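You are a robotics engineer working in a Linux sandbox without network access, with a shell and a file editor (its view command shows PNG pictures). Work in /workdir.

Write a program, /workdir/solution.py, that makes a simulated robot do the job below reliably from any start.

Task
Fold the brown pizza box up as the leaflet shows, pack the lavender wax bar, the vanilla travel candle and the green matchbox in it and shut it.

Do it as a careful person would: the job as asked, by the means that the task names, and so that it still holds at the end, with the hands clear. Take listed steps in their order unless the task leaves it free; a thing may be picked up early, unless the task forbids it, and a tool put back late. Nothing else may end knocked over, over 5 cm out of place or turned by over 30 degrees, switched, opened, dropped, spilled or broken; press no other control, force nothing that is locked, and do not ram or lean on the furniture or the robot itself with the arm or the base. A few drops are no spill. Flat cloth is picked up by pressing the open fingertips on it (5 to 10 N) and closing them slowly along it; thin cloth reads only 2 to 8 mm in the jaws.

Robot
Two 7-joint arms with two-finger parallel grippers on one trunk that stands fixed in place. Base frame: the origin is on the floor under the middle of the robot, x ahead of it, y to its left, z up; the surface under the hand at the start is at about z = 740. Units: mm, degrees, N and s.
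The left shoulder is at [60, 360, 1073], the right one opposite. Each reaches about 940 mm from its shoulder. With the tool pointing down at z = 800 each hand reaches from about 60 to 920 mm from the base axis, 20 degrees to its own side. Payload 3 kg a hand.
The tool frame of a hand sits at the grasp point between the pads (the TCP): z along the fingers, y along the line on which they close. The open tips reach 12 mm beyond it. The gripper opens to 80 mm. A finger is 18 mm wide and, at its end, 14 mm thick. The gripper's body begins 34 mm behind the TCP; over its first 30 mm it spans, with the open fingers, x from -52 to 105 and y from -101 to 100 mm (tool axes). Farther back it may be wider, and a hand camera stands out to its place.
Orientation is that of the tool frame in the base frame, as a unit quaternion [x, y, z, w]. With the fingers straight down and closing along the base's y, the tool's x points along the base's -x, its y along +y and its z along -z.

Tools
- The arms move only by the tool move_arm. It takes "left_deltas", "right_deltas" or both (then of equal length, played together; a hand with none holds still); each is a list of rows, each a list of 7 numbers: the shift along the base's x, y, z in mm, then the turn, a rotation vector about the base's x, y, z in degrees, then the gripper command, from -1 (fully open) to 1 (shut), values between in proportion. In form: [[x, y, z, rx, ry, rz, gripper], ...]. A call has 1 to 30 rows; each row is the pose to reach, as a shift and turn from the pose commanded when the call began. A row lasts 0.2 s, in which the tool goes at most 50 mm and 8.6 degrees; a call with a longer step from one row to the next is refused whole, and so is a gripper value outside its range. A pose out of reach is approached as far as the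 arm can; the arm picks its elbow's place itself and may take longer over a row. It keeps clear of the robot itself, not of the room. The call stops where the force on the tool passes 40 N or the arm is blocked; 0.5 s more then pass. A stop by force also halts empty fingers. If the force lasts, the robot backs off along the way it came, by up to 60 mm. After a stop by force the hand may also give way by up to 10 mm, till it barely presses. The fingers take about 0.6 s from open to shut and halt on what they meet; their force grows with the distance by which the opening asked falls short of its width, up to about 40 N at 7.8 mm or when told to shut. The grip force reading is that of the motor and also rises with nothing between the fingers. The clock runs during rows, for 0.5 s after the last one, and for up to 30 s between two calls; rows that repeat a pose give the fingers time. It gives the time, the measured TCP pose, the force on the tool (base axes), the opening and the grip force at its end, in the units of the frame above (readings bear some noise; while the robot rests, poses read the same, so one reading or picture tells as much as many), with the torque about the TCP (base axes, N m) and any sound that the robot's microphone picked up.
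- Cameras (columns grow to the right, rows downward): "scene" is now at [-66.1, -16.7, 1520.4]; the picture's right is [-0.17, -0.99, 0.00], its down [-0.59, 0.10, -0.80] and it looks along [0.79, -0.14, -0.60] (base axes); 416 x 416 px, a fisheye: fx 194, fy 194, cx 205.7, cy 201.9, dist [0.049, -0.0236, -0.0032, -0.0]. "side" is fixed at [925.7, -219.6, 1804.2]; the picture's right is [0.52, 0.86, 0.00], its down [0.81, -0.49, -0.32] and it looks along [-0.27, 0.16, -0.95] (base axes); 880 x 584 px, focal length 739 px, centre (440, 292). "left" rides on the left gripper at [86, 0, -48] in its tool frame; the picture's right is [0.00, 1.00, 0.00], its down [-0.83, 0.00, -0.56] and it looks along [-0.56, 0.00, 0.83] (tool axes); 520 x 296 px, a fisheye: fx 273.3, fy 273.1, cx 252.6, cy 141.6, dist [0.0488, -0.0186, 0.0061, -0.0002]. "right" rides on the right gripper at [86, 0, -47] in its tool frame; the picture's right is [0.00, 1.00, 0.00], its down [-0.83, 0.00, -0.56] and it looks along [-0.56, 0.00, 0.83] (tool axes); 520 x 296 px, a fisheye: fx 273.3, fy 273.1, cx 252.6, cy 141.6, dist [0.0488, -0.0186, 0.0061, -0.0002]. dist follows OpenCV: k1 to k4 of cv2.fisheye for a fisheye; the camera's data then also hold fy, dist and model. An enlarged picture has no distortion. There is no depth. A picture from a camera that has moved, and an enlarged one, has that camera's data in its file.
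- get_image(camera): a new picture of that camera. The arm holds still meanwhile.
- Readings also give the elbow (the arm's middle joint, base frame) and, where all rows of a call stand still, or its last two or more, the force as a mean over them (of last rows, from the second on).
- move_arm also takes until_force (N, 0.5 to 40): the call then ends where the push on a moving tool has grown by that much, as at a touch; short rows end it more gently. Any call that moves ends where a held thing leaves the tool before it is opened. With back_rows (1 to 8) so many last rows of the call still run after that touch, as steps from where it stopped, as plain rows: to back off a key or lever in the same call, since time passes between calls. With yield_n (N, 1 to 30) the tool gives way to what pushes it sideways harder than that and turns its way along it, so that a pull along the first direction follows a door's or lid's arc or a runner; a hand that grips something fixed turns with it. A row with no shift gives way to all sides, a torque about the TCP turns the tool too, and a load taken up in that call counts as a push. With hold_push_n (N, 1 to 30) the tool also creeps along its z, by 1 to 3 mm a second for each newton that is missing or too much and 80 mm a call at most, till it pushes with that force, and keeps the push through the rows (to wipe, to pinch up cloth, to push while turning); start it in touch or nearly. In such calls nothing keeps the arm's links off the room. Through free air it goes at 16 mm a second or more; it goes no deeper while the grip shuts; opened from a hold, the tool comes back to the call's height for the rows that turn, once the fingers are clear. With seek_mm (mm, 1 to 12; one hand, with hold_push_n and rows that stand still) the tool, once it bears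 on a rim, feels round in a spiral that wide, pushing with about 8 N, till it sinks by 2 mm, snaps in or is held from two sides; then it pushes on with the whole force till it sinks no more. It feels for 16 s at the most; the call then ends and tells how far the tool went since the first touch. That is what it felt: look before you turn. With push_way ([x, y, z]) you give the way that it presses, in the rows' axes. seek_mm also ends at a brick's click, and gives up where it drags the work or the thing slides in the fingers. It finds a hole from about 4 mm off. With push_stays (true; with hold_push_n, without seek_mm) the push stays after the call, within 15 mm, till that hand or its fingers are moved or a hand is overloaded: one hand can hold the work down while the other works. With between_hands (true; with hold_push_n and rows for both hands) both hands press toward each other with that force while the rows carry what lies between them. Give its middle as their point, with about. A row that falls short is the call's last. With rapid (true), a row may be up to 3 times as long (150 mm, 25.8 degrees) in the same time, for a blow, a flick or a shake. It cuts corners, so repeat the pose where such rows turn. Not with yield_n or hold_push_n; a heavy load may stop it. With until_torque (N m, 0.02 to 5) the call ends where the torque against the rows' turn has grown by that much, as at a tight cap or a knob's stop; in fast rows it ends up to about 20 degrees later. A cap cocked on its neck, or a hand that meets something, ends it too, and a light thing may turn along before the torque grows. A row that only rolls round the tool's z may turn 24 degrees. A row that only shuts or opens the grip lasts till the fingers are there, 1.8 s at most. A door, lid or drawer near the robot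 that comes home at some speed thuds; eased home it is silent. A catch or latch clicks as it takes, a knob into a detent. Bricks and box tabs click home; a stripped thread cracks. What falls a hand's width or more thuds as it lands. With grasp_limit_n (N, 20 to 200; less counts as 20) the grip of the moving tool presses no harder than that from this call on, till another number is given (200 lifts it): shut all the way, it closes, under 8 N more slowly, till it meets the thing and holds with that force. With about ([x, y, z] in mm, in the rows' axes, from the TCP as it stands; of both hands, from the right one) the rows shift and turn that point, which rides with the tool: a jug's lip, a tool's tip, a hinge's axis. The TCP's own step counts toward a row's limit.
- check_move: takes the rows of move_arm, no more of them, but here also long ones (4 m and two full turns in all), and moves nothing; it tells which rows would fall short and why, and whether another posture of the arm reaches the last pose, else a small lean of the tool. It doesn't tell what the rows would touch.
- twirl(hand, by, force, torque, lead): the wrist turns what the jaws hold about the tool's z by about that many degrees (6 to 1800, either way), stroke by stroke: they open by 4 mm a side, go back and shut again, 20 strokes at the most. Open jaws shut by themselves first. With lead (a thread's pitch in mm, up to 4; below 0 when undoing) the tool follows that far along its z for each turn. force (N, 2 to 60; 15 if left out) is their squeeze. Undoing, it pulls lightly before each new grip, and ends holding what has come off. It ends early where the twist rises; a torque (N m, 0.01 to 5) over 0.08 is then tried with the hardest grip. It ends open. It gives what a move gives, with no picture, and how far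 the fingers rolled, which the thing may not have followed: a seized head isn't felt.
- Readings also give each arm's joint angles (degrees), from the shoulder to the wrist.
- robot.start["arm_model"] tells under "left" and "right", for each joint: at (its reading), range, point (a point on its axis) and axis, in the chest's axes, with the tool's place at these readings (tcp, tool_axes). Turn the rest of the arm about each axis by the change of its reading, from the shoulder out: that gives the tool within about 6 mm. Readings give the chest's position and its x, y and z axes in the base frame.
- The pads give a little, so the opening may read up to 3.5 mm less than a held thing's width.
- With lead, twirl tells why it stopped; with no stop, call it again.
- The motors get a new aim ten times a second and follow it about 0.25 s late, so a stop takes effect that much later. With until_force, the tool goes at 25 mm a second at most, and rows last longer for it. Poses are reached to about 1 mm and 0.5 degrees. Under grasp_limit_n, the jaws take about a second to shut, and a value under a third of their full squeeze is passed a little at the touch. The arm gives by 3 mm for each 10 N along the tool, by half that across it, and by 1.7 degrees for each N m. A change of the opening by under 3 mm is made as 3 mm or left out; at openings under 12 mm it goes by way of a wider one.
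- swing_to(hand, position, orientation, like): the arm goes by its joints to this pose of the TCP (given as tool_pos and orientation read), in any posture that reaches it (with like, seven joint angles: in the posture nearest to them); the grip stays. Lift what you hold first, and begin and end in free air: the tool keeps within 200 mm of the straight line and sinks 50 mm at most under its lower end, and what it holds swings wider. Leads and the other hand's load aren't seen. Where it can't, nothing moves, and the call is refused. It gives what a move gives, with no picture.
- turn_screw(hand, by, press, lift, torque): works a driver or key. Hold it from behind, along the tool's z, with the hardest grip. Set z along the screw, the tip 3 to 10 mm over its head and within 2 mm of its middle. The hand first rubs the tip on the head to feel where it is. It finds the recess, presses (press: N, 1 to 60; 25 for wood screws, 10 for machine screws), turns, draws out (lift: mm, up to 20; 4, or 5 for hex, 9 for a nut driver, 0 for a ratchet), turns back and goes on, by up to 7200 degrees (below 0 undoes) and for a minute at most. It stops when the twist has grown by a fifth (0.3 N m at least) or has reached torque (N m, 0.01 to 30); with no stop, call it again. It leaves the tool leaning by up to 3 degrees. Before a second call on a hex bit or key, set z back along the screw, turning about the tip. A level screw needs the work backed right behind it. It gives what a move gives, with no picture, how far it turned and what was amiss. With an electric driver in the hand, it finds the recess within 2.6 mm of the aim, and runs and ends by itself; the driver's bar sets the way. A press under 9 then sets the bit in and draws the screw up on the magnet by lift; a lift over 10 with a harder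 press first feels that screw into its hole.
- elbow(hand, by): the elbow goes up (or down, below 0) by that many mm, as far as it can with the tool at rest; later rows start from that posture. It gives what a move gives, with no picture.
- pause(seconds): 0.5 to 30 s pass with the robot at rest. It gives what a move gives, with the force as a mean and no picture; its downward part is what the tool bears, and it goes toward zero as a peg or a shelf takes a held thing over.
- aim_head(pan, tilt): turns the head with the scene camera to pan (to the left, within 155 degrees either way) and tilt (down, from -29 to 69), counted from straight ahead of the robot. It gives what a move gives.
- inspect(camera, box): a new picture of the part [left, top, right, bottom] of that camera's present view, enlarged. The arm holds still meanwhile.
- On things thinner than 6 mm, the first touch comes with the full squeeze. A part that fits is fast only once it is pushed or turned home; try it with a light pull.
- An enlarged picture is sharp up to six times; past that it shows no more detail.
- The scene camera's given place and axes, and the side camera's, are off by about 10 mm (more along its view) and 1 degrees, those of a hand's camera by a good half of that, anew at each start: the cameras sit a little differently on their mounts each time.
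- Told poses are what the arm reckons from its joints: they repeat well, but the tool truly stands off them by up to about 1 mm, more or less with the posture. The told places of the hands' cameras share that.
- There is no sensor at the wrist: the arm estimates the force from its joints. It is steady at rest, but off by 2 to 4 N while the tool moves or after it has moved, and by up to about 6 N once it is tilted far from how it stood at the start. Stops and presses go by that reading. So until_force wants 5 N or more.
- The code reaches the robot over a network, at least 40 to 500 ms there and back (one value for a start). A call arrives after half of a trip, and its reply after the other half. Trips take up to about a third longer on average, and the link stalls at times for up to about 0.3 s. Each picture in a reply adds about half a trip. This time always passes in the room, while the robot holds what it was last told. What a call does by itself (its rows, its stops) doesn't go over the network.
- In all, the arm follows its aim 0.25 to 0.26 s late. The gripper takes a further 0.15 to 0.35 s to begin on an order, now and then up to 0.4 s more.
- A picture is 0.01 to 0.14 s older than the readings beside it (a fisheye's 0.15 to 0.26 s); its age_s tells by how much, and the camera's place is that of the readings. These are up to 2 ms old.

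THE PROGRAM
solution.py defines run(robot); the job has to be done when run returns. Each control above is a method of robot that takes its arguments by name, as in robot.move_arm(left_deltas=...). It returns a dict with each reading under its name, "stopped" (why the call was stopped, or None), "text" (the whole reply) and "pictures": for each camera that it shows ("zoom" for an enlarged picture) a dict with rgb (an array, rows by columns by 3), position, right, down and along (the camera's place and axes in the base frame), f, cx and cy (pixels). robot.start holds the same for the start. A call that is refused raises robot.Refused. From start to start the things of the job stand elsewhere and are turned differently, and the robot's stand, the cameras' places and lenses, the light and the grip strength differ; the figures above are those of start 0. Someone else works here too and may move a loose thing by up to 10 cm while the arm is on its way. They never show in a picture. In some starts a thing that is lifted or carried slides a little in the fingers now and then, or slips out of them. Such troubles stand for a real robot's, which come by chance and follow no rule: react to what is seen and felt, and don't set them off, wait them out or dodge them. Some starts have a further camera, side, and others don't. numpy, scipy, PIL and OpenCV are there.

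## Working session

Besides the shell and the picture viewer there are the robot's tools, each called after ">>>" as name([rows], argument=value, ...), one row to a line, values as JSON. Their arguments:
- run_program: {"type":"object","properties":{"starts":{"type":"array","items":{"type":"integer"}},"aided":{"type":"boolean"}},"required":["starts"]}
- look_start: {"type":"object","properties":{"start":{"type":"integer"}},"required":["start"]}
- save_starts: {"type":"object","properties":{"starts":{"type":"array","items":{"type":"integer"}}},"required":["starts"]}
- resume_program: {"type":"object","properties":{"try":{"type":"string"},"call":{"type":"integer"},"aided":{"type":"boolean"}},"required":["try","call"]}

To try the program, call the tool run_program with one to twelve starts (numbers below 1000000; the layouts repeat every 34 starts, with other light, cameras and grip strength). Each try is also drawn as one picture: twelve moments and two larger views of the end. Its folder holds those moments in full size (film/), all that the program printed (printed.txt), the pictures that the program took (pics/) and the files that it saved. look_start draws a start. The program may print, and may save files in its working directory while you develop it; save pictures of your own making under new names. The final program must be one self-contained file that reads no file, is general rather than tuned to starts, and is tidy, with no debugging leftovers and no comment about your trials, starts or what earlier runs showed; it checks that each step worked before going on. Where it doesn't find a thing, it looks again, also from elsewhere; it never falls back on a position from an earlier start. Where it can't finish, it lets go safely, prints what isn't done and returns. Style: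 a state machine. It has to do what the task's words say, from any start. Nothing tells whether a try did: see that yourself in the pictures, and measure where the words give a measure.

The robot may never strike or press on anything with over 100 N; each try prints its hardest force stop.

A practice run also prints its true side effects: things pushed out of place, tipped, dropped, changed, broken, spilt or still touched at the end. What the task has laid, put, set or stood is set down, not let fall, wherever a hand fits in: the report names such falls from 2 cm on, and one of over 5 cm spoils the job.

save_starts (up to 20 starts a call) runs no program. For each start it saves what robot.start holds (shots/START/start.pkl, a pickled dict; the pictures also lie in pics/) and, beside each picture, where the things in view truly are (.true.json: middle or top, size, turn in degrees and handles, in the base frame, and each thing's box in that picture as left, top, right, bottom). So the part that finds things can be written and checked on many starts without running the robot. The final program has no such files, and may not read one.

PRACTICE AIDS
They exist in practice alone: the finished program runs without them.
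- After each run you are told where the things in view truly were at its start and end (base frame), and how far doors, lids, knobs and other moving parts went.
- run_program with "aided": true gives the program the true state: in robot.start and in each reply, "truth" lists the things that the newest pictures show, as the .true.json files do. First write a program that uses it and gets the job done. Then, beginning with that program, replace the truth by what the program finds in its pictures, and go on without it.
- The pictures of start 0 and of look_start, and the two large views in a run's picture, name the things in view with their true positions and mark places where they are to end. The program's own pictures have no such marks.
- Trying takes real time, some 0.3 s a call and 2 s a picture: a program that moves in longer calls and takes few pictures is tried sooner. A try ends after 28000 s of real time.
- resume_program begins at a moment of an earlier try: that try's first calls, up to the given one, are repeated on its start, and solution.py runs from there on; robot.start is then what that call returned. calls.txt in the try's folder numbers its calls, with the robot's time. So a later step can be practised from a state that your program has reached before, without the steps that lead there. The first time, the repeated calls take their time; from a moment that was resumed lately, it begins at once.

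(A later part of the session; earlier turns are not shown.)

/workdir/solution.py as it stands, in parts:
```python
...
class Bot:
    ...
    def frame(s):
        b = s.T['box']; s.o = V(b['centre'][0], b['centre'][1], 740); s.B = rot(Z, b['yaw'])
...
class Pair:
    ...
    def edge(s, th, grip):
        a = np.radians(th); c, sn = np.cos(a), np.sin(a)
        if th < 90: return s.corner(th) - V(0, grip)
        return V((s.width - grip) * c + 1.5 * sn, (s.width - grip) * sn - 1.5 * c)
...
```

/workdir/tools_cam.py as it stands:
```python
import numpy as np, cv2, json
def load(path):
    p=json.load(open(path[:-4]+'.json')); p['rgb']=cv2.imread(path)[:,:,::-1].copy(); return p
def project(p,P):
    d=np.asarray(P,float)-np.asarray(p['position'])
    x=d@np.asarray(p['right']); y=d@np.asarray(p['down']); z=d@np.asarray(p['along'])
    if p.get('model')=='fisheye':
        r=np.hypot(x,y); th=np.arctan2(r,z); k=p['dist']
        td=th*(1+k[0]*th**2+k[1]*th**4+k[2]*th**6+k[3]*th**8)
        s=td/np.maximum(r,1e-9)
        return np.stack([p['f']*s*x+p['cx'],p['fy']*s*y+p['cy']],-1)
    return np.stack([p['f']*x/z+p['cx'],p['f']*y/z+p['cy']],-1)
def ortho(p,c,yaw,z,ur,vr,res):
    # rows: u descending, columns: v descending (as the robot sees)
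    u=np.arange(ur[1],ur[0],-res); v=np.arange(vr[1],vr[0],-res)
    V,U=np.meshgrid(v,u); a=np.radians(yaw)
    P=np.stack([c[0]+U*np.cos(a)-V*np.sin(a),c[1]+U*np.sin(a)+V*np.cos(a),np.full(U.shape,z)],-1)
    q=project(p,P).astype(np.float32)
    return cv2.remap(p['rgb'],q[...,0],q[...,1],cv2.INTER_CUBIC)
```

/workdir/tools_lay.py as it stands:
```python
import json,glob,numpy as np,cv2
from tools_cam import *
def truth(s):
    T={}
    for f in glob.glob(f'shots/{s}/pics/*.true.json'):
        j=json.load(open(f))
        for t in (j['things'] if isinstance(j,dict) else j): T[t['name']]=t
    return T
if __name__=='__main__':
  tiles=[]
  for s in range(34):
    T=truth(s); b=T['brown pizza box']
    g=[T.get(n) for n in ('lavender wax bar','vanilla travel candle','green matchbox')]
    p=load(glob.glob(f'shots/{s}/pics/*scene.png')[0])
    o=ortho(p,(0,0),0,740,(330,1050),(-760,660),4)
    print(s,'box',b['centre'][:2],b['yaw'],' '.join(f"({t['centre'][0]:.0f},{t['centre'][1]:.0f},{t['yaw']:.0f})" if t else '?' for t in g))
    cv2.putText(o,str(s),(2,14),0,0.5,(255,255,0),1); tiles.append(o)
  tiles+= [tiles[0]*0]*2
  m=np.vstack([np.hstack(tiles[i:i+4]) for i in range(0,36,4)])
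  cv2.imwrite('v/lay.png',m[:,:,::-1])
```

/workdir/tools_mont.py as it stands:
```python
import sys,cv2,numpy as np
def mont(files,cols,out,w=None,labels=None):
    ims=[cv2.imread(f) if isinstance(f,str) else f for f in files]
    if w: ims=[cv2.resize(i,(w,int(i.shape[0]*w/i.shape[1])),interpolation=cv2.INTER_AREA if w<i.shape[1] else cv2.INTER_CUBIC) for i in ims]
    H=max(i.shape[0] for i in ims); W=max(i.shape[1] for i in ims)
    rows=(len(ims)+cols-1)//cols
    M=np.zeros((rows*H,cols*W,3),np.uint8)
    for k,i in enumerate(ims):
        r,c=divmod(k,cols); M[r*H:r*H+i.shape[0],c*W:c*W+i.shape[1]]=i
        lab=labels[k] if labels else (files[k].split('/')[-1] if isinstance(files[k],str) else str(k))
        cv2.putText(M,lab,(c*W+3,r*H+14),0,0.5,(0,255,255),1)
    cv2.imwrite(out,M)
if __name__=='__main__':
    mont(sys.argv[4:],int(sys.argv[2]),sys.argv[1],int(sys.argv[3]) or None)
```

```bash
cd /workdir && python3 tools_mont.py v/m.png 3 520 runs/058_start29/pics/006_scene.png runs/058_start29/pics/007_zoom.png runs/058_start29/pics/008_zoom.png runs/058_start29/pics/000_left.png runs/058_start29/pics/000_right.png runs/058_start29/pics/000_side.png; cat runs/058_start29/printed.txt; cat runs/058_start29/pics/008_zoom.json; cat runs/058_start29/calls.txt
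```

```text
[720.  86. 740.]
[10.1, 47.9] []
[10.1, 47.9]
[10.1, 47.9]
[10.1, 47.9]
(416, 416, 3) {'position': array([ -76.2,   15.4, 1501.8]), 'right': array([ 0.2, -1. , -0. ]), 'down': array([-0.7, -0.1, -0.7]), 'along': array([ 0.7,  0.1, -0.7]), 'f': 588.0, 'cx': 210.1, 'cy': 246.4, 'age_s': 0.196}
(416, 416, 3) {'position': array([ -76.2,   15.5, 1501.8]), 'right': array([ 0.2, -1. ,  0. ]), 'down': array([-0.7, -0.1, -0.7]), 'along': array([ 0.7,  0.1, -0.7]), 'f': 694.6, 'cx': 210.5, 'cy': 234.8, 'age_s': 0.209}
every row is in reach
right hand would fall short: row 1 (row 1: the arm is stretched; short by 79.0 mm and 2.0 degrees; no clear posture reaches the last pose from here)
dict_keys(['stopped', 'text', 'right hand would fall short', 'truth', 'pictures'])
{"position": [-76.2, 15.5, 1501.8], "right": [0.1749, -0.9846, 0.0], "down": [-0.7307, -0.1298, -0.6703], "along": [0.6599, 0.1173, -0.7421], "f": 694.6, "cx": 210.5, "cy": 234.8, "age_s": 0.209}1 3.0 s move_arm
2 4.4 s aim_head
3 5.8 s move_arm
4 6.7 s move_arm
5 6.7 s get_image
6 6.8 s inspect
7 6.9 s inspect
8 7.0 s check_move
9 7.0 s check_move
10 7.0 s check_move
```

View /workdir/v/m.png

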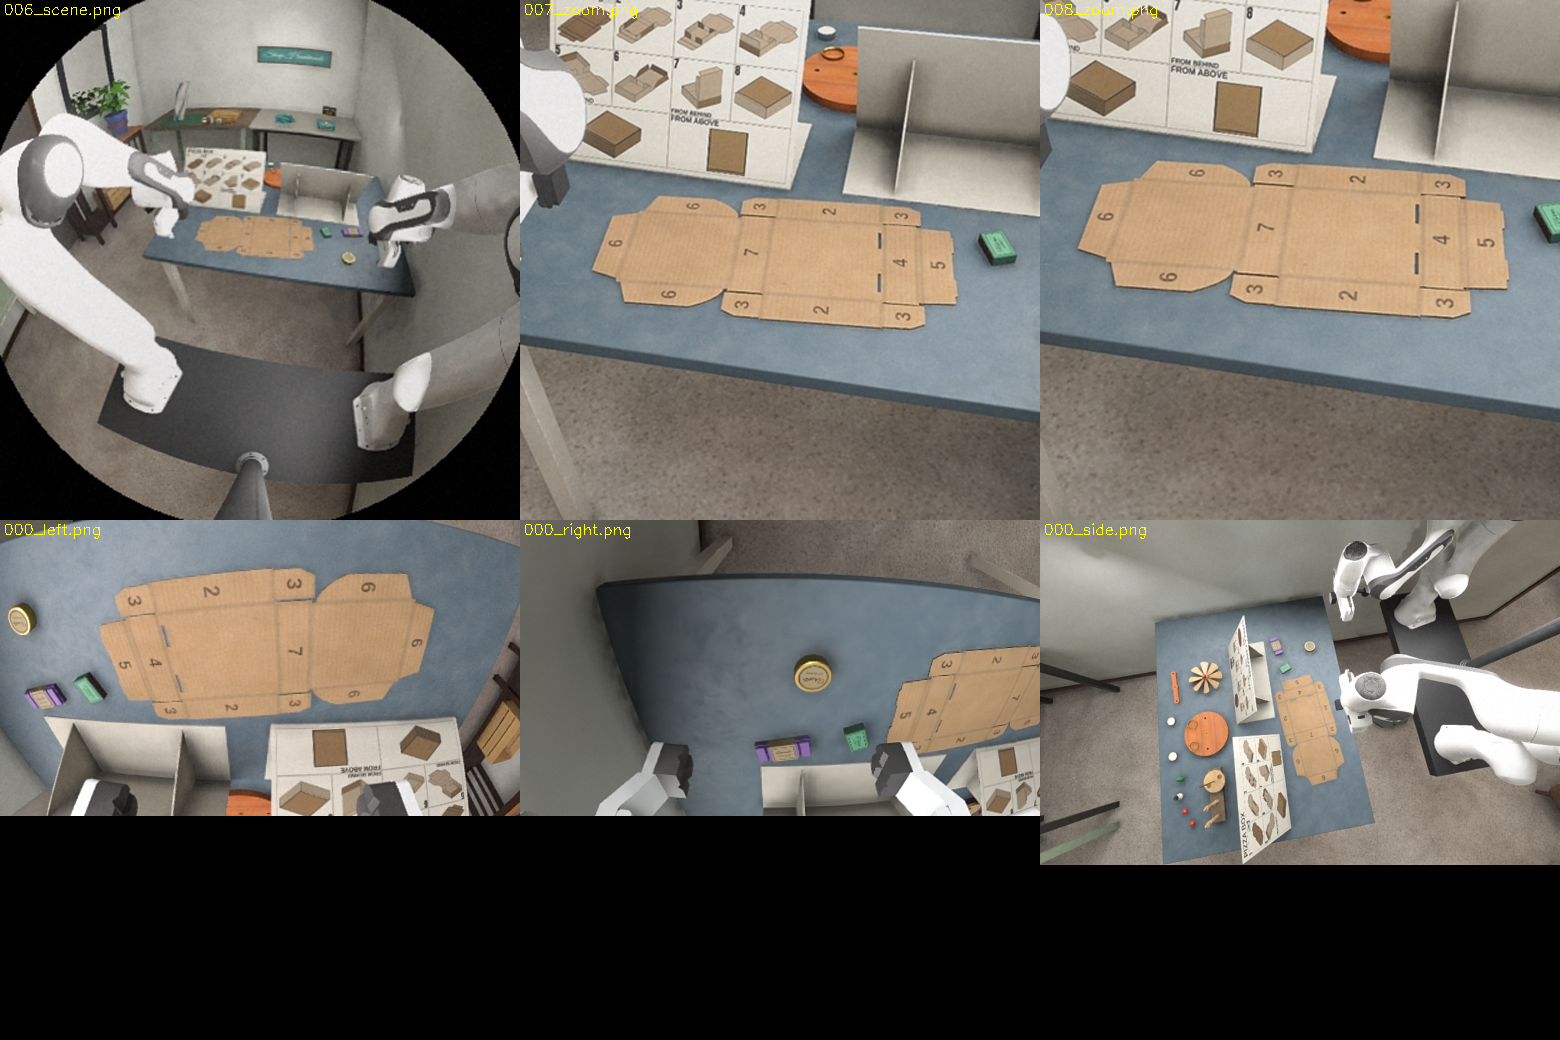

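```bash
cd /workdir && cat runs/039_start28/printed.txt | cut -c1-170; sed -n 158,182p runs/039_start28/calls.txt | tr '\n' ';'; echo; cat runs/043_start28/printed.txt | cut -c1-170; python3 - <<'E'
from tools_lay import *
for s in range(34):
    T=truth(s); out=[]
    for n in ('lavender wax bar','vanilla travel candle','green matchbox'):
        t=T.get(n)
        if t:
            c=t['centre']; out.append(f"{n[:3]} ({c[0]:.0f},{c[1]:.0f},{t['yaw']:.0f}) r{np.hypot(c[0]-60,c[1]+360):.0f}")
    b=T['brown pizza box']
    print(s,b['centre'][:2],b['yaw'],' '.join(out))
print([ (k, T[k].get('centre'), T[k].get('size'),T[k].get('yaw')) for k in T if 'pizza box ' not in k])
E
```

```text
up 40 [-194.4   61.2] w 49.3 F [ 2.1 -7.3  3.7] | 26 19 14 77 86 89 | [0.1 3.  2. ] 1.0 0 
up 70 [-154.8   84.7] w 49.6 F [ 0.7 -3.6  2.3] | 48 33 13 77 87 89 | [0. 2. 1.] 1.0 0 
up 105 [-102.4   85.2] w 49.9 F [ 1.4 -2.2  3.7] | 85 34 11 77 89 89 | [0. 1. 2.] 1.0 0 
over 60 [-85.4  74.5] w 49.6 F [ 1.1 -4.4  1.1] | 91 47 12 78 94 101 | [1. 2. 2.] 2.0 0 
over 90 [-71.5  53.3] w 49.6 F [ 0.1 -2.6  2.8] | 91 75 13 86 104 108 | [1.1 3.  2. ] 2.0 0 
down 105 want 42 [-71.2  45.4] w 49.6 F [-3.4 -3.   9.6] | 91 85 15 91 102 107 | [1.1 3.  1. ] 2.0 0 
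down 120 want 34 [-70.5  41.6] w 43.1 F [-6.9 -5.2 21.5] | 90 86 22 92 90 103 | [1. 2. 1.] 2.0 0 
down 135 want 26 [-71.1  21.4] w 36.0 F [-1.5  0.9  2. ] | 88 96 43 90 90 90 | [0. 1. 1.] 1.0 0 
down 150 want 21 [-75.1  20.6] w 27.6 F [-2.2  2.2  0.3] | 89 97 51 90 90 90 | [-0. -1.  2.] 1.0 0 
down 165 want 17 [-77.7  20.4] w 20.5 F [-1.9  1.4  5.3] | 89 96 62 90 90 90 | [0. 1. 1.] 1.0 0 
down 180 want 15 [-79.6  20.6] w 17.4 F [-3.   5.3 11.1] | 89 86 78 89 90 90 | [0. 0. 1.] 1.0 0 
squeeze [-79.7  20.6] w 17.4 F [-3.9  4.5 12.3] | 89 85 79 89 90 90 | [0. 0. 1.] 1.0 0 
open [-80.3  21. ] w 24.2 F [ 0.1 -0.8 -0.3] | 90 70 107 88 90 90 | [0. 1. 2.] 1.0 0 
end [-250.6  128.8] w 24.2 F [ 0.8 -0.8 -1.2] | 90 70 107 88? 90 90? | [0. 1. 2.] 1.0 0 
20
158 294.9 s move_arm;159 297.0 s move_arm;160 298.5 s move_arm;161 299.3 s move_arm;162 301.1 s move_arm;163 302.9 s move_arm;164 304.6 s move_arm;165 306.2 s move_arm;166 308.1 s move_arm;167 309.9 s move_arm;168 311.7 s move_arm;169 313.5 s move_arm;170 314.9 s move_arm;171 316.1 s move_arm;172 317.3 s move_arm;173 318.1 s move_arm;174 320.0 s move_arm;175 322.0 s move_arm;176 323.1 s move_arm;177 324.1 s move_arm;178 325.9 s move_arm;179 326.0 s get_image;
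low [-82.9  11. ] w 24.2 0.0 F [ 0.1  0.8 -0.1] | 89.6 70.1 106.7 88.2 89.6 nan? | [0. 0. 2.] 1.0 0 []
squeeze 20 [-83.2  10.5] w 10.2 17.8 F [ 0.6  1.1 -0.3] | 89.8 69.8 108.1 88.2 89.6 nan? | [-0. -1.  2.] 1.0 0 []
wait [-83.2  10.5] w 10.2 17.3 F [ 0.9  0.8 -0.4] | 89.8 69.6 108.7 88.2 89.6 nan? | [0. 0. 2.] 1.0 0 []
down 5 [-83.2  10.4] w 9.9 25.9 F [-3.4 -2.5 12.5] | 89.9 69.5 109.1 88.3 89.6 nan? | [0. 0. 2.] 1.0 0 []
down 0 [-83.3  10.1] w 9.3 22.9 F [-7.7 -5.9 23. ] | 89.8 73.2 107.0 88.5 89.6 nan? | [0. 0. 2.] 1.0 0 []
TEXT heard: click, click
down -4 [-83.    8.8] w 9.3 23.8 F [-9.4 -7.8 28.1] | 89.6 80.3 100.1 88.7 89.6 nan? | [0. 0. 2.] 1.0 0 [('heard', 'click, click')]
down -7 [-82.8   7.1] w 9.3 23.9 F [-6.9 -6.8 30.2] | 89.6 80.3 100.1 88.7 89.6 nan? | [0. 0. 2.] 1.0 0 []
open 12 [-82.3   6.6] w 12.1 0.1 F [-0.1  0.8  0.1] | 89.5 79.8 99.2 88.7 89.6 nan? | [0. 0. 2.] 1.0 0 []
open 12 [-81.9   5.2] w 12.7 2.1 F [-5.7 -2.3 23.3] | 89.6 85.9 93.2 89.0 89.6 nan? | [0. 0. 2.] 1.0 0 []
open 15 [-82.2   5.1] w 15.2 0.1 F [-0.7  0.5  0.8] | 89.4 86.2 92.9 89.0 89.6 nan? | [0. 0. 2.] 1.0 0 []
up [-83.2  11.4] w 15.2 0.1 F [-0.9 -0.7 -0.6] | 89.4 86.3 92.9 89.0 89.6 nan? | [0. 0. 2.] 1.0 0 []
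open [-83.3  11.3] w 24.2 0.0 F [-1.  -0.7 -0.5] | 89.4 86.3 92.9 89.0 89.6 nan? | [0. 0. 2.] 1.0 0 []
end [-249.9  127.3] w 24.2 0.1 F [-0.6 -1.9 -1.3] | 89.4 86.3 92.9 89.0? 89.6 nan? | [-0. -1.  2.] 1.0 0 []
later [-249.9  127.3] w 24.2 0.2 F [-0.9 -2.1 -1.4] | 89.4 86.3 92.9 89.0? 89.6 nan? | [-0. -1.  2.] 1.0 0 []
19
0 [660.0, -54.0] -6.0 lav (627,-466,-159) r577 van (590,-317,-169) r532 gre (759,-338,-51) r699
1 [711.0, -51.0] -14.0 lav (745,-297,-176) r688 van (749,-413,-53) r691 gre (620,-385,-12) r561
2 [624.0, 42.0] -19.0 lav (787,-216,-33) r741 van (645,-293,95) r589 gre (781,-312,-157) r723
3 [606.0, -73.0] -8.0 lav (649,-343,108) r589 van (523,-347,48) r463 gre (779,-101,96) r764
4 [552.0, -36.0] 0.0 lav (632,-413,177) r574 van (610,-325,37) r551 gre (513,-314,-32) r455
5 [650.0, -76.0] -15.0 lav (770,-381,-133) r710 van (632,-353,-168) r572 gre (609,-443,45) r555
6 [585.0, -80.0] -14.0 lav (712,-317,-173) r653 van (751,-228,76) r703 gre (687,-433,-178) r631
7 [645.0, -81.0] -9.0 lav (644,-439,-173) r589 van (546,-382,6) r486 gre (761,-292,-19) r704
8 [598.0, 53.0] 15.0 lav (723,-325,-113) r664 van (631,-417,172) r574 gre (598,-315,36) r540
9 [616.0, -14.0] 10.0 lav (582,-268,97) r530 van (569,-402,156) r511 gre (798,-258,-70) r745
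10 [652.0, 23.0] -7.0 lav (579,-298,-151) r523 van (700,-249,16) r650 gre (824,-316,111) r765
11 [669.0, 3.0] 27.0 lav (744,-364,-7) r684 van (610,-255,92) r560 gre (591,-419,114) r534
12 [644.0, -31.0] 23.0 lav (560,-413,-19) r503 van (581,-273,-167) r528 gre (698,-415,88) r640
13 [696.0, -19.0] 19.0 lav (806,-329,-148) r747 van (696,-282,169) r641 gre (617,-387,29) r558
14 [626.0, 77.0] -4.0 lav (763,-246,107) r712 van (553,-214,-6) r514 gre (684,-372,16) r624
15 [592.0, -96.0] 27.0 lav (768,-377,80) r708 van (580,-390,166) r521 gre (769,-204,-60) r726
16 [604.0, -11.0] -22.0 lav (643,-356,13) r583 van (710,-248,-172) r660 gre (765,-158,114) r733
17 [671.0, 39.0] 14.0 lav (669,-281,39) r614 van (544,-216,-90) r505 gre (753,-389,-81) r694
18 [602.0, -46.0] -8.0 lav (586,-279,157) r532 van (584,-390,-88) r525 gre (715,-315,162) r657
19 [641.0, 71.0] 2.0 lav (651,-299,6) r594 van (660,-177,107) r627 gre (517,-181,11) r491
20 [708.0, 7.0] 2.0 lav (609,-279,-93) r555 van (714,-284,-124) r658 gre (794,-296,-79) r737
21 [641.0, -113.0] 11.0 lav (703,-373,15) r643 van (543,-348,96) r483 gre (816,-238,-147) r766
22 [639.0, 37.0] 11.0 lav (755,-343,-101) r695 van (650,-362,-59) r590 gre (746,-196,-45) r705
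23 [654.0, 27.0] -13.0 lav (662,-213,6) r620 van (637,-302,-129) r580 gre (809,-205,58) r765
24 [711.0, 31.0] -7.0 lav (781,-315,170) r722 van (760,-419,101) r702 gre (639,-280,154) r585
25 [654.0, 154.0] 23.0 lav (731,-216,-122) r686 van (613,-290,22) r557 gre (834,-236,-102) r784
26 [572.0, -54.0] 12.0 lav (715,-268,-160) r661 van (705,-387,72) r646 gre (522,-300,127) r466
27 [584.0, 0.0] -15.0 lav (688,-280,90) r633 van (546,-303,-6) r489 gre (763,-345,-74) r703
28 [598.0, 5.0] 0.0 lav (671,-320,-143) r612 van (507,-354,-128) r447 gre (715,-224,-108) r669
29 [720.0, 86.0] 5.0 lav (810,-296,102) r753 van (635,-260,-94) r584 gre (783,-164,22) r749
30 [600.0, -139.0] -16.0 lav (596,-389,-49) r537 van (565,-515,-38) r528 gre (688,-485,-166) r640
31 [623.0, 28.0] 7.0 lav (692,-410,-150) r634 van (614,-241,-28) r567 gre (712,-202,-111) r671
32 [689.0, 3.0] 4.0 lav (835,-262,-142) r781 van (657,-279,-53) r602 gre (752,-422,100) r695
33 [591.0, 6.0] -9.0 lav (632,-286,12) r577 van (752,-263,-147) r699 gre (709,-409,140) r651
[('brown pizza box', [591.0, 6.0, 741.0], [163.0, 173.0, 3.0], -9.0), ('lavender wax bar', [632.0, -286.0, 749.0], [100.0, 44.0, 18.0], 12.0), ('vanilla travel candle', [752.0, -263.0, 751.0], [54.0, 54.0, 21.0], -147.0), ('green matchbox', [709.0, -409.0, 748.0], [56.0, 37.0, 17.0], 140.0)]
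```

```bash
mkdir -p /workdir/src && cd /workdir
cat > src/a_base.py <<'E'
"""Folds the flat pizza box up as its leaflet shows, packs three goods in it and shuts it.

The job is a state machine. Each state compares what the cameras last showed with its goal and
either passes on to the next state or makes one more attempt, clears the hands and looks again.

Box frame: the origin is on the table under the middle of the box's floor, u points away from the
robot, v toward the lid and z up. Lengths are in mm, angles in degrees and forces in N.
"""
import enum
from collections import Counter, namedtuple

import cv2
import numpy as np
from scipy.spatial.transform import Rotation

LEFT, RIGHT = HANDS = ('left', 'right')
NEAR, FAR = -1, 1
OPEN, SHUT = -1.0, 1.0
X, Y, Z = np.eye(3)

TABLE = 740.0    # height of the table top
CARD = 3.0       # thickness of the card
CREASE = 1.4     # height of the flat blank's creases over the table
GIVE = 0.42      # how far a hand gives way for each newton
TIP = 12 * Z     # the middle of the fingertips, in the tool frame
FINGER = (9, 14)  # half of a finger's width, and its thickness


class Snag(Exception):
    """An attempt was cut short; the hands have to be cleared before the next one."""


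class GiveUp(Exception):
    """The job cannot be finished."""


# ---------------------------------------------------------------------------- geometry

def vec(*values):
    return np.array(values, float)


def sin(angle):
    return np.sin(np.radians(angle))


def cos(angle):
    return np.cos(np.radians(angle))


def heading(azimuth):
    return vec(cos(azimuth), sin(azimuth), 0)


def spoke(angle):
    """The direction in the box's v-z plane that lies `angle` above +v."""
    return vec(0, cos(angle), sin(angle))


def turn(axis, angle):
    return Rotation.from_rotvec(np.asarray(axis) * np.radians(angle)).as_matrix()


def between(start, end, count):
    """`count` even steps after `start`, the last of them at `end`."""
    return np.linspace(start, end, count + 1)[1:]


def stance(camera, lean=0, toward=None):
    """Fingers down, the hand's camera toward one azimuth and its body leaning toward another."""
    toward = camera if toward is None else toward
    return turn(heading(toward + 90), lean) @ turn(Z, camera - 180) @ np.diag([-1.0, 1.0, -1.0])


def lowest_point(axes):
    """The lowest point of the shut fingertips, in the tool frame."""
    return TIP - X * FINGER[0] * np.sign(axes[2, 0]) * (abs(axes[2, 0]) > 0.02)


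def gap(width):
    """The gripper command for an opening."""
    return 1 - np.clip(width, 0, 80) / 40


class Pose(namedtuple('Pose', 'at axes grip')):
    """A TCP place, the tool's axes and a gripper command (None keeps the present one)."""

    def shifted(self, by):
        return self._replace(at=self.at + by)

    def gripping(self, grip):
        return self._replace(grip=grip)


# ---------------------------------------------------------------------------- the blank

Panel = namedtuple('Panel', 'parent crease out outline')


def side_panels(side):
    """The side wall, its two ears and the lid's wing on the near or the far side."""
    name, out = ('near', 180) if side == NEAR else ('far', 0)

    def mirrored(*points):
        return [(side * u, v) for u, v in points]

    return {
        f'{name} side': Panel('floor', (side * 81.5, 0), out, mirrored(
            (81.5, -83.3), (129.6, -83.3), (129.6, 83.3), (81.5, 83.3))),
        f'{name} back ear': Panel(f'{name} side', (side * 106, 83.3), 90, mirrored(
            (84.5, 83.3), (127.5, 83.3), (127.5, 119), (118, 138.5), (84.5, 138.5))),
        f'{name} front ear': Panel(f'{name} side', (side * 106, -83.3), 270, mirrored(
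            (84.5, -83.3), (127.5, -83.3), (127.5, -123), (118, -142), (84.5, -142))),
        f'{name} wing': Panel('lid', (side * 77, 216), out, mirrored(
            (77, 141.5), (85, 143), (93, 149), (101, 158), (116.5, 185), (116.5, 276), (77, 291))),
    }


def strip(half, start, end, half_at_end=None):
    half_at_end = half if half_at_end is None else half_at_end
    return [(-half, start), (half, start), (half_at_end, end), (-half_at_end, end)]


# Every panel of the flat blank, after its parent: a point on its crease, the azimuth in which it
# lies from there, and its outline.
PANELS = {
    'floor': Panel(None, None, None, strip(81.5, -86.5, 86.5)),
    'front wall': Panel('floor', (0, -86.5), 270, strip(82.5, -86.5, -134.6)),
    'wall top': Panel('front wall', (0, -134.6), 270, strip(80.5, -134.6, -141.4)),
    'inner wall': Panel('wall top', (0, -141.4), 270, strip(78.5, -141.4, -186.6, 76)),
    'back wall': Panel('floor', (0, 86.5), 90, strip(81.5, 86.5, 134.7)),
    'lid': Panel('back wall', (0, 134.7), 90, strip(77, 134.7, 297.6)),
    'flap': Panel('lid', (0, 297.6), 90, strip(72, 297.6, 338, 60.5)),
    **side_panels(NEAR),
    **side_panels(FAR),
}


def named(side, part):
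    return f"{'near' if side == NEAR else 'far'} {part}"


class Box:
    """Where the box lies and how far each panel is folded up from its parent."""

    def __init__(self, x=0.0, y=0.0, yaw=0.0, angles=None):
        self.x, self.y, self.yaw = x, y, yaw
        self.angles = dict(angles or {name: 0.0 for name in PANELS if name != 'floor'})
        self.axes = turn(Z, yaw)
        self.origin = vec(x, y, TABLE)

    def __getitem__(self, panel):
        return self.angles[panel]

    def to_base(self, place):
        return self.origin + np.asarray(place, float) @ self.axes.T

    def to_box(self, place):
        return (np.asarray(place, float) - self.origin) @ self.axes

    def pose(self, place, axes, grip=SHUT, point=TIP):
        """The pose that puts a point of the tool at a place, with place and axes in the box frame."""
        axes = self.axes @ axes
        return Pose(self.to_base(place) - axes @ point, axes, grip)

    def mounts(self):
        """For each panel, the turn and shift that take its flat outline to the base frame."""
        mounts = {'floor': (self.axes, self.origin + CREASE * Z)}
        for name, angle in self.angles.items():
            panel = PANELS[name]
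            axes, origin = mounts[panel.parent]
            fold, crease = turn(heading(panel.out - 90), angle), vec(*panel.crease, 0)
            mounts[name] = axes @ fold, origin + axes @ (crease - fold @ crease)
        return mounts

    def locate(self, panel, u, v):
        """Where a point of the flat blank is now, in the box frame."""
        axes, origin = self.mounts()[panel]
        return self.to_box(origin + axes @ vec(u, v, 0))


Good = namedtuple('Good', 'name length width height spot camera')

# The goods in packing order, each with its place in the box and the way the hand faces there.
GOODS = (Good('lavender wax bar', 100, 44, 18, (30, 10), 270),
         Good('vanilla travel candle', 54, 54, 21, (-35, -21), 180),
         Good('green matchbox', 56, 37, 17, (-34, 39), 270))


# ---------------------------------------------------------------------------- the arms

class Arms:
    """Moves the hands along poses in the base frame and keeps the newest readings."""

    def __init__(self, robot):
        self.robot = robot
        self.reading = robot.start
        self.clicks = 0
        self.aims = {hand: Pose(*self.place(hand), gap(self.opening(hand))) for hand in HANDS}

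    def place(self, hand):
        return (vec(*self.reading[f'{hand}_tool_pos']),
                Rotation.from_quat(self.reading[f'{hand}_orientation']).as_matrix())

    def point(self, hand, point=TIP):
        at, axes = self.place(hand)
        return at + axes @ point

    def force(self, hand):
        return vec(*self.reading[f'{hand}_contact_force'])

    def opening(self, hand):
        return self.reading[f'{hand}_opening']

    def call(self, control, **arguments):
        """Runs a control that gives readings, and raises Snag if it was stopped or fell short."""
        try:
            self.reading = getattr(self.robot, control)(**arguments)
        except self.robot.Refused as refusal:
            raise Snag(str(refusal)) from refusal
        self.clicks += (self.reading.get('heard') or '').count('click')
        if self.reading['stopped'] or 'out of reach' in self.reading['text']:
            self.aims = {hand: Pose(*self.place(hand), self.aims[hand].grip) for hand in HANDS}
            raise Snag(self.reading['stopped'] or 'out of reach')

    def play(self, rows, **options):
        """Plays one pose a row for each hand in `rows`; the shorter list waits at its end."""
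        count = max(map(len, rows.values()))
        for first in range(0, count, 30):
            for hand, poses in rows.items():
                start = self.aims[hand]
                part = [poses[min(i, len(poses) - 1)] for i in range(first, min(first + 30, count))]
                options[f'{hand}_deltas'] = [
                    [*map(float, pose.at - start.at),
                     *map(float, np.degrees(Rotation.from_matrix(pose.axes @ start.axes.T).as_rotvec())),
                     float(pose.grip)] for pose in part]
                self.aims[hand] = part[-1]
            self.call('move_arm', **options)

    def line(self, hand, poses, step, swing):
        """Rows that lead straight from pose to pose, by at most `step` mm and `swing` degrees."""
        start, rows = self.aims[hand], []
        for pose in poses:
            grip = start.grip if pose.grip is None else pose.grip
            shift = pose.at - start.at
            twist = Rotation.from_matrix(pose.axes @ start.axes.T).as_rotvec()
            count = max(np.linalg.norm(shift) / step, np.degrees(np.linalg.norm(twist)) / swing, 1)
            rows += [Pose(start.at + shift * t, Rotation.from_rotvec(twist * t).as_matrix() @ start.axes, grip)
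                     for t in between(0, 1, int(np.ceil(count)))]
            start = rows[-1]
        return rows

    def go(self, step=40, swing=8, grasp_limit_n=None, **paths):
        """Leads each hand given as a keyword through a pose or a list of poses."""
        rows = {hand: self.line(hand, [path] if isinstance(path, Pose) else path, step, swing)
                for hand, path in paths.items()}
        self.play(rows, **({'grasp_limit_n': grasp_limit_n} if grasp_limit_n else {}))

    def move(self, hand, *poses, **options):
        self.go(**{hand: list(poses)}, **options)

    def shift(self, hand, by, **options):
        self.move(hand, self.aims[hand].shifted(by), **options)

    def grip(self, hand, grip, **options):
        self.move(hand, self.aims[hand].gripping(grip), **options)

    def wait(self, seconds):
        self.call('pause', seconds=seconds)

    def raise_elbow(self, hand):
        """An elbow swings outward near the other arm; this brings it back over the table."""
        self.call('elbow', hand=hand, by=300)


class Holder:
    """The right hand's shut fingers pressing the blank on the table against the left hand's push."""

    PRESS = 22

    def __init__(self, arms, box, v, lean):
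        self.arms = arms
        axes = stance(270, lean)

        def at(z):
            return box.pose((0, v, z), axes, point=lowest_point(axes))

        arms.move(RIGHT, at(130), at(70), at(CARD + 3))
        arms.move(RIGHT, at(CARD - 12 * GIVE), step=2)
        for _ in range(2):
            arms.play({RIGHT: self.rows(vec(0, 0, 0), 2)})

    def rows(self, push, count):
        """Rows that keep up the press and balance a push felt by the other hand."""
        change = (self.arms.force(RIGHT) - vec(-push[0], -push[1], self.PRESS)) * GIVE * 0.8
        return [self.arms.aims[RIGHT].shifted(change * t) for t in between(0, 1, count)]


class Lever:
    """The outer face of one hand's shut fingers, working on the free edge of a level panel.

    Places are (outward, up) from the panel's crease and tell where the face's lower edge is.
    """

    def __init__(self, arms, box, hand, axes, crease, out, width, holder=None):
        self.arms, self.hand, self.width, self.holder = arms, hand, width, holder
        self.axes = box.axes @ axes
        self.out = box.axes @ heading(out)
        self.crease = box.to_base((*crease, CREASE))
        self.point = lowest_point(axes)
        self.point[1] = FINGER[1] * np.sign(-self.out @ self.axes[:, 1])

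    def pose(self, place, offset=0):
        at = self.crease + self.out * place[0] + Z * place[1] + offset
        return Pose(at - self.axes @ self.point, self.axes, SHUT)

    def place(self):
        at = self.arms.point(self.hand, self.point) - self.crease
        return vec(at @ self.out, at[2])

    def push(self):
        return self.arms.force(self.hand) @ self.out

    def corner(self, angle, reach=None):
        """A point on the panel's outer face, by default at its free edge."""
        reach = self.width if reach is None else reach
        return reach * vec(cos(angle), sin(angle)) + CARD / 2 * vec(sin(angle), -cos(angle))

    def force_for(self, push):
        """A force with the given outward part whose line runs through the holder, so nothing spins."""
        if not self.holder:
            return push * self.out
        apart = (self.arms.point(self.hand, self.point) - self.arms.point(RIGHT)) * vec(1, 1, 0)
        aside = apart - self.out * (apart @ self.out)
        return push * (self.out + aside / max(apart @ self.out, 1.4 * np.linalg.norm(aside)))

    def stroke(self, poses, push):
        rows = {RIGHT: self.holder.rows(self.force_for(push), len(poses))} if self.holder else {}
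        self.arms.play({**rows, self.hand: poses})

    def feel_table(self):
        """Touches the flat panel from above; gives the table's place under it as this arm reckons."""
        inside = self.width - 20
        self.arms.move(self.hand, self.pose((inside, 60)), self.pose((inside, 6)))
        self.arms.move(self.hand, self.pose((inside, -1)), step=1)
        level = self.place()[1] - CARD
        self.arms.move(self.hand, self.pose((inside, 6)), self.pose((self.width + 7, 6)), step=8)
        return level

    def pry(self, level, push, top):
        """Presses on the panel's edge and takes it up to `top` degrees by friction, then lets it back."""
        start, offset = vec(self.width + 6, level), vec(0, 0, 0)

        def lack(wanted):
            return (self.arms.force(self.hand) - self.force_for(wanted)) * GIVE * 0.8 * vec(1, 1, 0)

        def along(angle, extra):
            return self.pose(start + self.corner(angle) - self.corner(0), offset + extra)

        self.arms.move(self.hand, self.pose(start), step=3)
        start[0] -= 4
        for _ in range(10):
            felt = self.push()
            if felt > push - 1:
                break
            wanted = min(push, felt + 7) if felt >= 2.5 else 0
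            change = lack(wanted) if wanted else -3 * self.out
            self.stroke([along(0, change / 2), along(0, change)], wanted or 2)
            offset += change
        else:
            raise Snag('the edge was not felt')
        stops = np.linspace(0, top, int(top / 16) + 2)
        for last, angle in zip(stops, stops[1:]):
            change = np.clip(lack(push), -2, 2)
            self.stroke([along(last + (angle - last) * t, change * t) for t in between(0, 1, 4)], push)
            offset += change
        here, clear = along(top, 0), self.pose(start + vec(10, 8))
        self.stroke([here.shifted((clear.at - here.at) * t) for t in between(0, 1, 8)], 0)

    def bend(self, start, top, overlap, seconds):
        """Pushes a raised panel from `start` over to `top` degrees and holds it there.

        The card springs back to about 0.6 of that angle.
        """
        def contact(angle):
            if angle < 90:
                return self.corner(angle) - vec(0, overlap)
            return self.corner(angle, self.width - overlap)

        def load(angle):
            moment = min(8 * max(angle - start, 0), 230 + 0.4 * angle)
            return moment / (self.width - overlap) * vec(sin(angle), -cos(angle))

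        outside = contact(start) + vec(6, 0)
        self.arms.move(self.hand, self.pose((outside[0] + 2, 70)))
        self.arms.move(self.hand, self.pose(outside), step=10)
        error = vec(0, 0)
        stops = np.linspace(start, top, int((top - start) / 20) + 2)
        for last, angle in zip(stops, stops[1:]):
            self.stroke([self.pose(contact(a) - GIVE * load(a) + error) for a in between(last, angle, 4)],
                        load(angle)[0])
            error += 0.7 * (contact(angle) - self.place())
        self.arms.wait(seconds)
        rest, extra = 0.6 * (top - 15) - 10, error - GIVE * load(top)
        self.stroke([self.pose(contact(a) + extra * (a - rest) / (top - rest))
                     for a in between(top, rest, 9)], 0)
E
grep -h "touch\|rest" runs/052_start28/printed.txt runs/038_start28/printed.txt runs/044_start28/printed.txt runs/032_start28/printed.txt | cut -c1-330; grep -h lifted runs/038_start28/printed.txt; cat runs/054_start28/printed.txt runs/057_start28/printed.txt | cut -c1-170
```

```text
touch [19.8  2. ] [1.9 9.8]
lid flap: at [39.4 -0.5] f [-0.2 11.   1.2] hold [  0.1 -11.8  21.2] | 11: 10 [38.6  6. ] [10.1  0.7] | 21: 22 [36.1 13.8] [9.6 1.7] | 32: 34 [32.5 21.1] [9.4 2.2] | rest 12.7 [1. 1.] 1.0
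lid flap: at [37.8  1.2] f [-0.1  8.2  3.8] hold [ 0.1 -9.1 22.2] | 28: 29 [34.4 11.2] [8.5 2.1] | 43: 44 [28.4 19.9] [8.2 5. ] | 58: 62 [19.3 27.5] [6.5 4.3] | rest 28.7 [1. 1.] 1.0
lid flap | 48:48 [4.5 1.3] | 67:69 [3.7 3.5] | 86:88 [3.9 1.2] | 105:110 [3.7 1.9] later 111.3 [3.2 1.7] | rest 64.9 [1. 1.] 1.0
touch [211.8  14.1] [0.5 0.9] | 2 2 66 96 96 87 90 | [ 1. -1.  2.] 1.0 0 
front wall: at [100.4  -1. ] f [-0.2 -8.7  1.8] hold [ 3.9  6.5 -0.2] | 14: 7 [97.5 22.8] [8.1 0.9] | 28: 15 [87.5 47.6] [6.5 0.6] | 42: 28 [72.1 68.8] [5.4 1.1] | rest 9.9 [-0. -1.] 1.0
left lid wing: at [ 40.2 -10.7] f [-9.7  5.9  3.1] hold [ 4.5 -2.9 20. ] | 14: 11 [38.8 -2.5] [ 5.5 -2.8] | 29: 25 [35.6  6.9] [ 8.2 -1.7] | 44: 42 [29.1 16.9] [9.7 0.8] | 58: 59 [20.9 24.2] [5.6 5. ] | rest 25.7 [-0. -1.] 1.0
left lid wing | 45:44 [3.7 3.7] | 64:64 [7.1 5.3] | 83:87 [3.4 1.7] | 102:104 [4.9 1.9] | 122:123 [3.5 2.9] | 141:141 [4.2 2.3] | 160:161 [2.6 4. ] later 161.5 [1.6 3.6] | rest 95.7 [0. 0.] 1.0
right lid wing: at [36.8  0.8] f [16.   9.4  0.6] hold [-12.4  -8.1  22.5] | 11: 11 [36.   6.5] [13.2 -1.9] | 21: 20 [34.1 13.7] [11.1 -1.1] | 32: 4 [25.4 20.4] [1.2 1.2] | rest 3.8 [2. 1.] 1.0
right lid wing: at [39.2  0.8] f [ 9.9  4.8 -0.6] hold [-10.7  -7.9  23.5] | 17: 18 [37.3  8.7] [ 7.3 -2.2] | 31: 33 [33.2 18.3] [ 9.5 -2. ] | 44: 47 [27.6 26.4] [ 6.7 -0.1] | 58: 62 [19.2 32.6] [ 5.1 -0.1] | rest 28.9 [2. 1.] 1.0
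right lid wing | 48:47 [7.3 1. ] | 66:67 [7.8 3. ] | 85:87 [4.5 5.3] | 104:103 [6.5 4.1] | 123:124 [6.1 4.4] | 141:142 [6.  3.4] | 160:162 [-0.5  6.2] later 162.4 [0.1 5.4] | rest 96.3 [2. 1.] 1.0
left side: at [ 46.5 -11.3] f [-8.8  4.4  3.2] hold [ 6.5 -1.5 20.3] | 14: 12 [45.  -0.9] [ 5.4 -4.4] | 28: 26 [40.8 10.5] [ 7.9 -1.2] | 41: 41 [34.7 20.4] [6.7 1.1] | 55: 58 [24.4 29.6] [6.1 2.1] | rest 26.0 [0. 0.] 1.0
right side: at [46.4  1. ] f [12.8  3.  -1.8] hold [-10.4  -7.6  24.8] | 15: 15 [44.4 11.2] [10.  -3.8] | 30: 32 [38.7 24.3] [ 9.6 -0.2] | rest 11.7 [0. 0.] 1.0
right side: at [44.5  1.7] f [7.6 2.7 2.9] hold [-8.3 -4.5 23.8] | 26: 27 [41.2 11.8] [ 8.  -0.7] | 41: 42 [34.7 22. ] [ 6.5 -0.5] | 55: 57 [25.4 30.7] [ 6.7 -1.3] | rest 25.9 [0. 0.] 1.0
right side | 43:40 [4.7 0.1] | 61:58 [6.6 0.7] | 78:75 [7.5 7. ] | 95:94 [6.2 4.5] | 113:111 [5.  2.3] | 130:128 [3.8 6.7] later 129.8 [4.3 4.3] | rest 76.6 [-1.  0.] 1.0
left side | 43:39 [1.7 0.6] | 61:57 [5.4 2.2] | 78:76 [5.8 3.9] | 95:93 [3.2 5.2] | 113:112 [3.4 5.7] | 130:129 [0.1 6.5] later 129.6 [0.3 5.2] | rest 76.9 [0. 1.] 1.0
left back ear | 45: 39 side 94 [-0.5  0.9  4.1] | 90: 90 side 78 [-0.5  2.   0.5] | 120: 119 side 77 [0.8 3.  2.3] | 140: 137 side 75 [ 2.  -0.2  0.4] rest left back ear=69 left side=72 [ 2. -0.] 1.0
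right back ear | 45: 11 side 115 [6.2 5.  3.6] | 90: 10 side 128 [ 8.3 12.   4.4] | 120: -2 side 135 [4.5 6.9 4.7] | 140: -1 side 134 [2.9 5.1 2.5] rest right back ear=1 right side=79 [-21.   -2.6] 8.0
left front ear | 45: 34 side 93 [-3.  -0.7  0.7] | 90: 99 side 85 [-1.4 -3.8 -0.4] | 120: 133 side 78 [-0.5 -2.3 -0.6] | 150: 156 side 73 [ 0.9 -1.1  0. ] rest left front ear=79 left side=70 [ 6.8 -1.8] 9.0
right front ear | 45: -1 side 137 [ 5.2 -3.  10.4] | 90: -0 side 137 [ 5.3 -0.4  9.6] | 120: -1 side 137 [  1.2 -15.6  13.3] | 150: -1 side 137 [ -3.9 -16.   15.1] rest right front ear=-0 right side=137? [ 0.5 20.1] 8.0
lifted [-211.7    7.6] w 0.0 F [ 0.2  0.3 -0.3] | 10 2 1 77? 86 89 | [-0. -1.  2.] 1.0 0 
pinched 2.8 [-1.4  1.2 -0.2] [ 1. -0.  2.] 1.0 0
pinched 2.5 [ 2.  -0.   1.7] [-1.4  2.1 -0.1] | -0 0 69 96 96 87 90 | [0. 0. 2.] 1.0 0 
to (20, 70) 2.5 [ 1.4 -0.   0.9] [-0.   3.1  3.4] | 10 8 69 96 96 87 90 | [0. 1. 5.] 1.0 2 
to (40, 65) 2.5 [-0.9  2.3  4. ] [-0.1  0.9  2.9] | 25 14 63 96 96 87 90 | [0. 1. 5.] 1.0 2 
to (60, 58) 2.5 [-0.5  4.5  4.7] [-0.3  0.2  1.3] | 47 14 56 96 96 87 90 | [0. 0. 4.] 1.0 2 
to (75, 52) 2.5 [0.5 3.1 3.8] [0.9 1.5 0.6] | 64 12 50 96 96 88 90 | [0. 0. 4.] 1.0 1 
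to (89, 48) 2.5 [-1.   4.2  4.7] [1.  2.  1.3] | 80 10 46 96 96 89 90 | [0. 0. 3.] 1.0 1 
held 2.5 [-0.3  4.2  3.8] [ 0.7  0.7 -0.1] | 80 10 46 96 96 89 90 | [0. 0. 3.] 1.0 1 
to (70, 55) 2.5 [-1.   1.5 -0.1] [0.  1.  0.5] | 65 5 54 96 96 88 90 | [0. 1. 3.] 1.0 1 
to (48, 62) 2.5 [-2.1  0.7  0.6] [0.2 1.8 0. ] | 46 2 62 96 96 87 90 | [0. 1. 3.] 1.0 1 
off 39.4 [0.5 1.1 2.4] [ 0.2  0.8 -0.5] | 35 -0 62 96 96 87 90 | [0. 0. 2.] 1.0 0 
free 0.0 [3.  0.1 0.2] [ 0.8  2.3 -0.7] | 34 -0 62 96 96 87 90 | [0. 0. 1.] 1.0 0 
18
lavender wax bar 44.0 [-0.1 -0.6  0.8] [32.2  9.4 12. ] -89.0 [ 2. -1.  1.] 1.0
vanilla travel candle 52.7 [-0.7 -0.5 -0.4] [-33.5 -26.4  14. ] 143.0 [-0.1 -3.   1. ] 2.0
green matchbox 36.3 [-0.5 -0.4  0.8] [-34.7  39.2  11. ] -88.0 [-1.  1.  1.] 2.0
end 0.0 [ 0.6 -0.1 -1.1] [-0.3  0.3  0. ] | 34? -1 62 96 96 87 89 | [-1.  1.  1.] 2.0 0 
37
start [-60.1 136.9] [0.6 0.9 1. ] [1.2 1.1 0.9] | 90.1 53.1 74.2 95.5 96.1 nan? 89.4 | [0. 0. 1.] 1.0 0 
behind [-60.1 137.2] [ 1.9  0.1 -1.4] [-0.5  1.2  0. ] | 88.9 53.6 72.9 95.5 96.1 89.5 89.4? | [0. 1. 1.] 2.0 0 
span [-60.  136.9] [3.7 1.3 1.9] [-0.3  0.6 -0.7] | 90.5 51.6 77.2 95.5 96.1 90.0 89.4? | [0. 1. 1.] 1.0 0 
4
tuck (29, 80) [-68.9 114.3] [1.1 3.2 1.5] [-0.8 -0.4  0.3] | 90.4 60.1 82.1 95.5 96.1 89.9 89.4? | [0. 0. 1.] 0.0 0 
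tuck (23, 96) [-69.8  95.2] [1.5 2.6 1.3] [ 0.1 -0.6  1.5] | 89.5 68.4 94.3 95.5 96.1 89.5 89.4? | [0. 1. 1.] 0.0 0 
tuck (18, 108) [-69.9  80.4] [0.7 5.1 3.5] [ 0.1 -2.3  1.6] | 89.7 73.0 102.2 95.5 96.1 89.6 89.4? | [-1.  1.  1.] -1.0 0 
tuck (13, 108) [-72.2  65.9] [1.5 3.4 3.7] [ 0.9 -1.7  1. ] | 90.0 77.7 100.4 95.5 96.1 89.6 89.4? | [-2.  2.  1.] -1.0 0 
tuck (9.5, 104) [-74.6  57.4] [3.1 3.  1.8] [-2.2 -2.7  4.7] | 90.3 81.4 95.6 95.5 96.1 89.8 89.4? | [-2.  2.  1.] -2.0 0 
let go [-86.3  60.2] [-0.3  1.3  3.3] [ 0.5  2.8 -0.4] | 89.7 82.2 94.7 95.5 96.1 89.6 89.4? | [-2.  0.  1.] -2.0 0 
10
lower [-86.3  60.1] [0.7 0.7 1.9] [ 0.5  2.7 -0.2] | 88.5 88.3 90.8 95.5 96.1 89.5 89.4? | [-2.  0.  1.] -2.0 0 
lower [-86.5  60.2] [-1.   0.6  4.8] [ 0.1  2.4 -0.1] | 89.2 93.2 86.9 95.5 96.1 90.1 89.4? | [-2.  0.  1.] -2.0 0 
held [-86.5  60.1] [-0.5  0.5  4.5] [ 0.4  2.2 -0.1] | 89.0 93.4 86.6 95.5 96.1 89.9 89.4? | [-2.  0.  1.] -2.0 0 
lifted [-86.8  60.1] [1.3 0.2 0.7] [0.2 2.5 0. ] | 88.6 93.7 86.3 95.5 96.1 89.5 89.4? | [-2. -1.  1.] -2.0 0 
off [-86.7  60.1] [1.8 1.2 0.5] [0.3 2.4 0.1] | 88.6 93.7 86.3 95.5 96.1 89.5 89.4? | [-2. -1.  1.] -2.0 0 
clear [-150.1  159.5] [1.7 0.4 0.6] [ 0.1  1.3 -1. ] | 88.6 93.7 86.3 95.5 96.1 89.5 89.4? | [-2. -1.  1.] -2.0 0 
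later [-149.8  159.6] [1.6 0.4 0.5] [-0.1  1.2 -0.7] | 88.6 93.7 86.3 95.5 96.1 89.5 89.4? | [-2. -1.  1.] -2.0 0 
17
```

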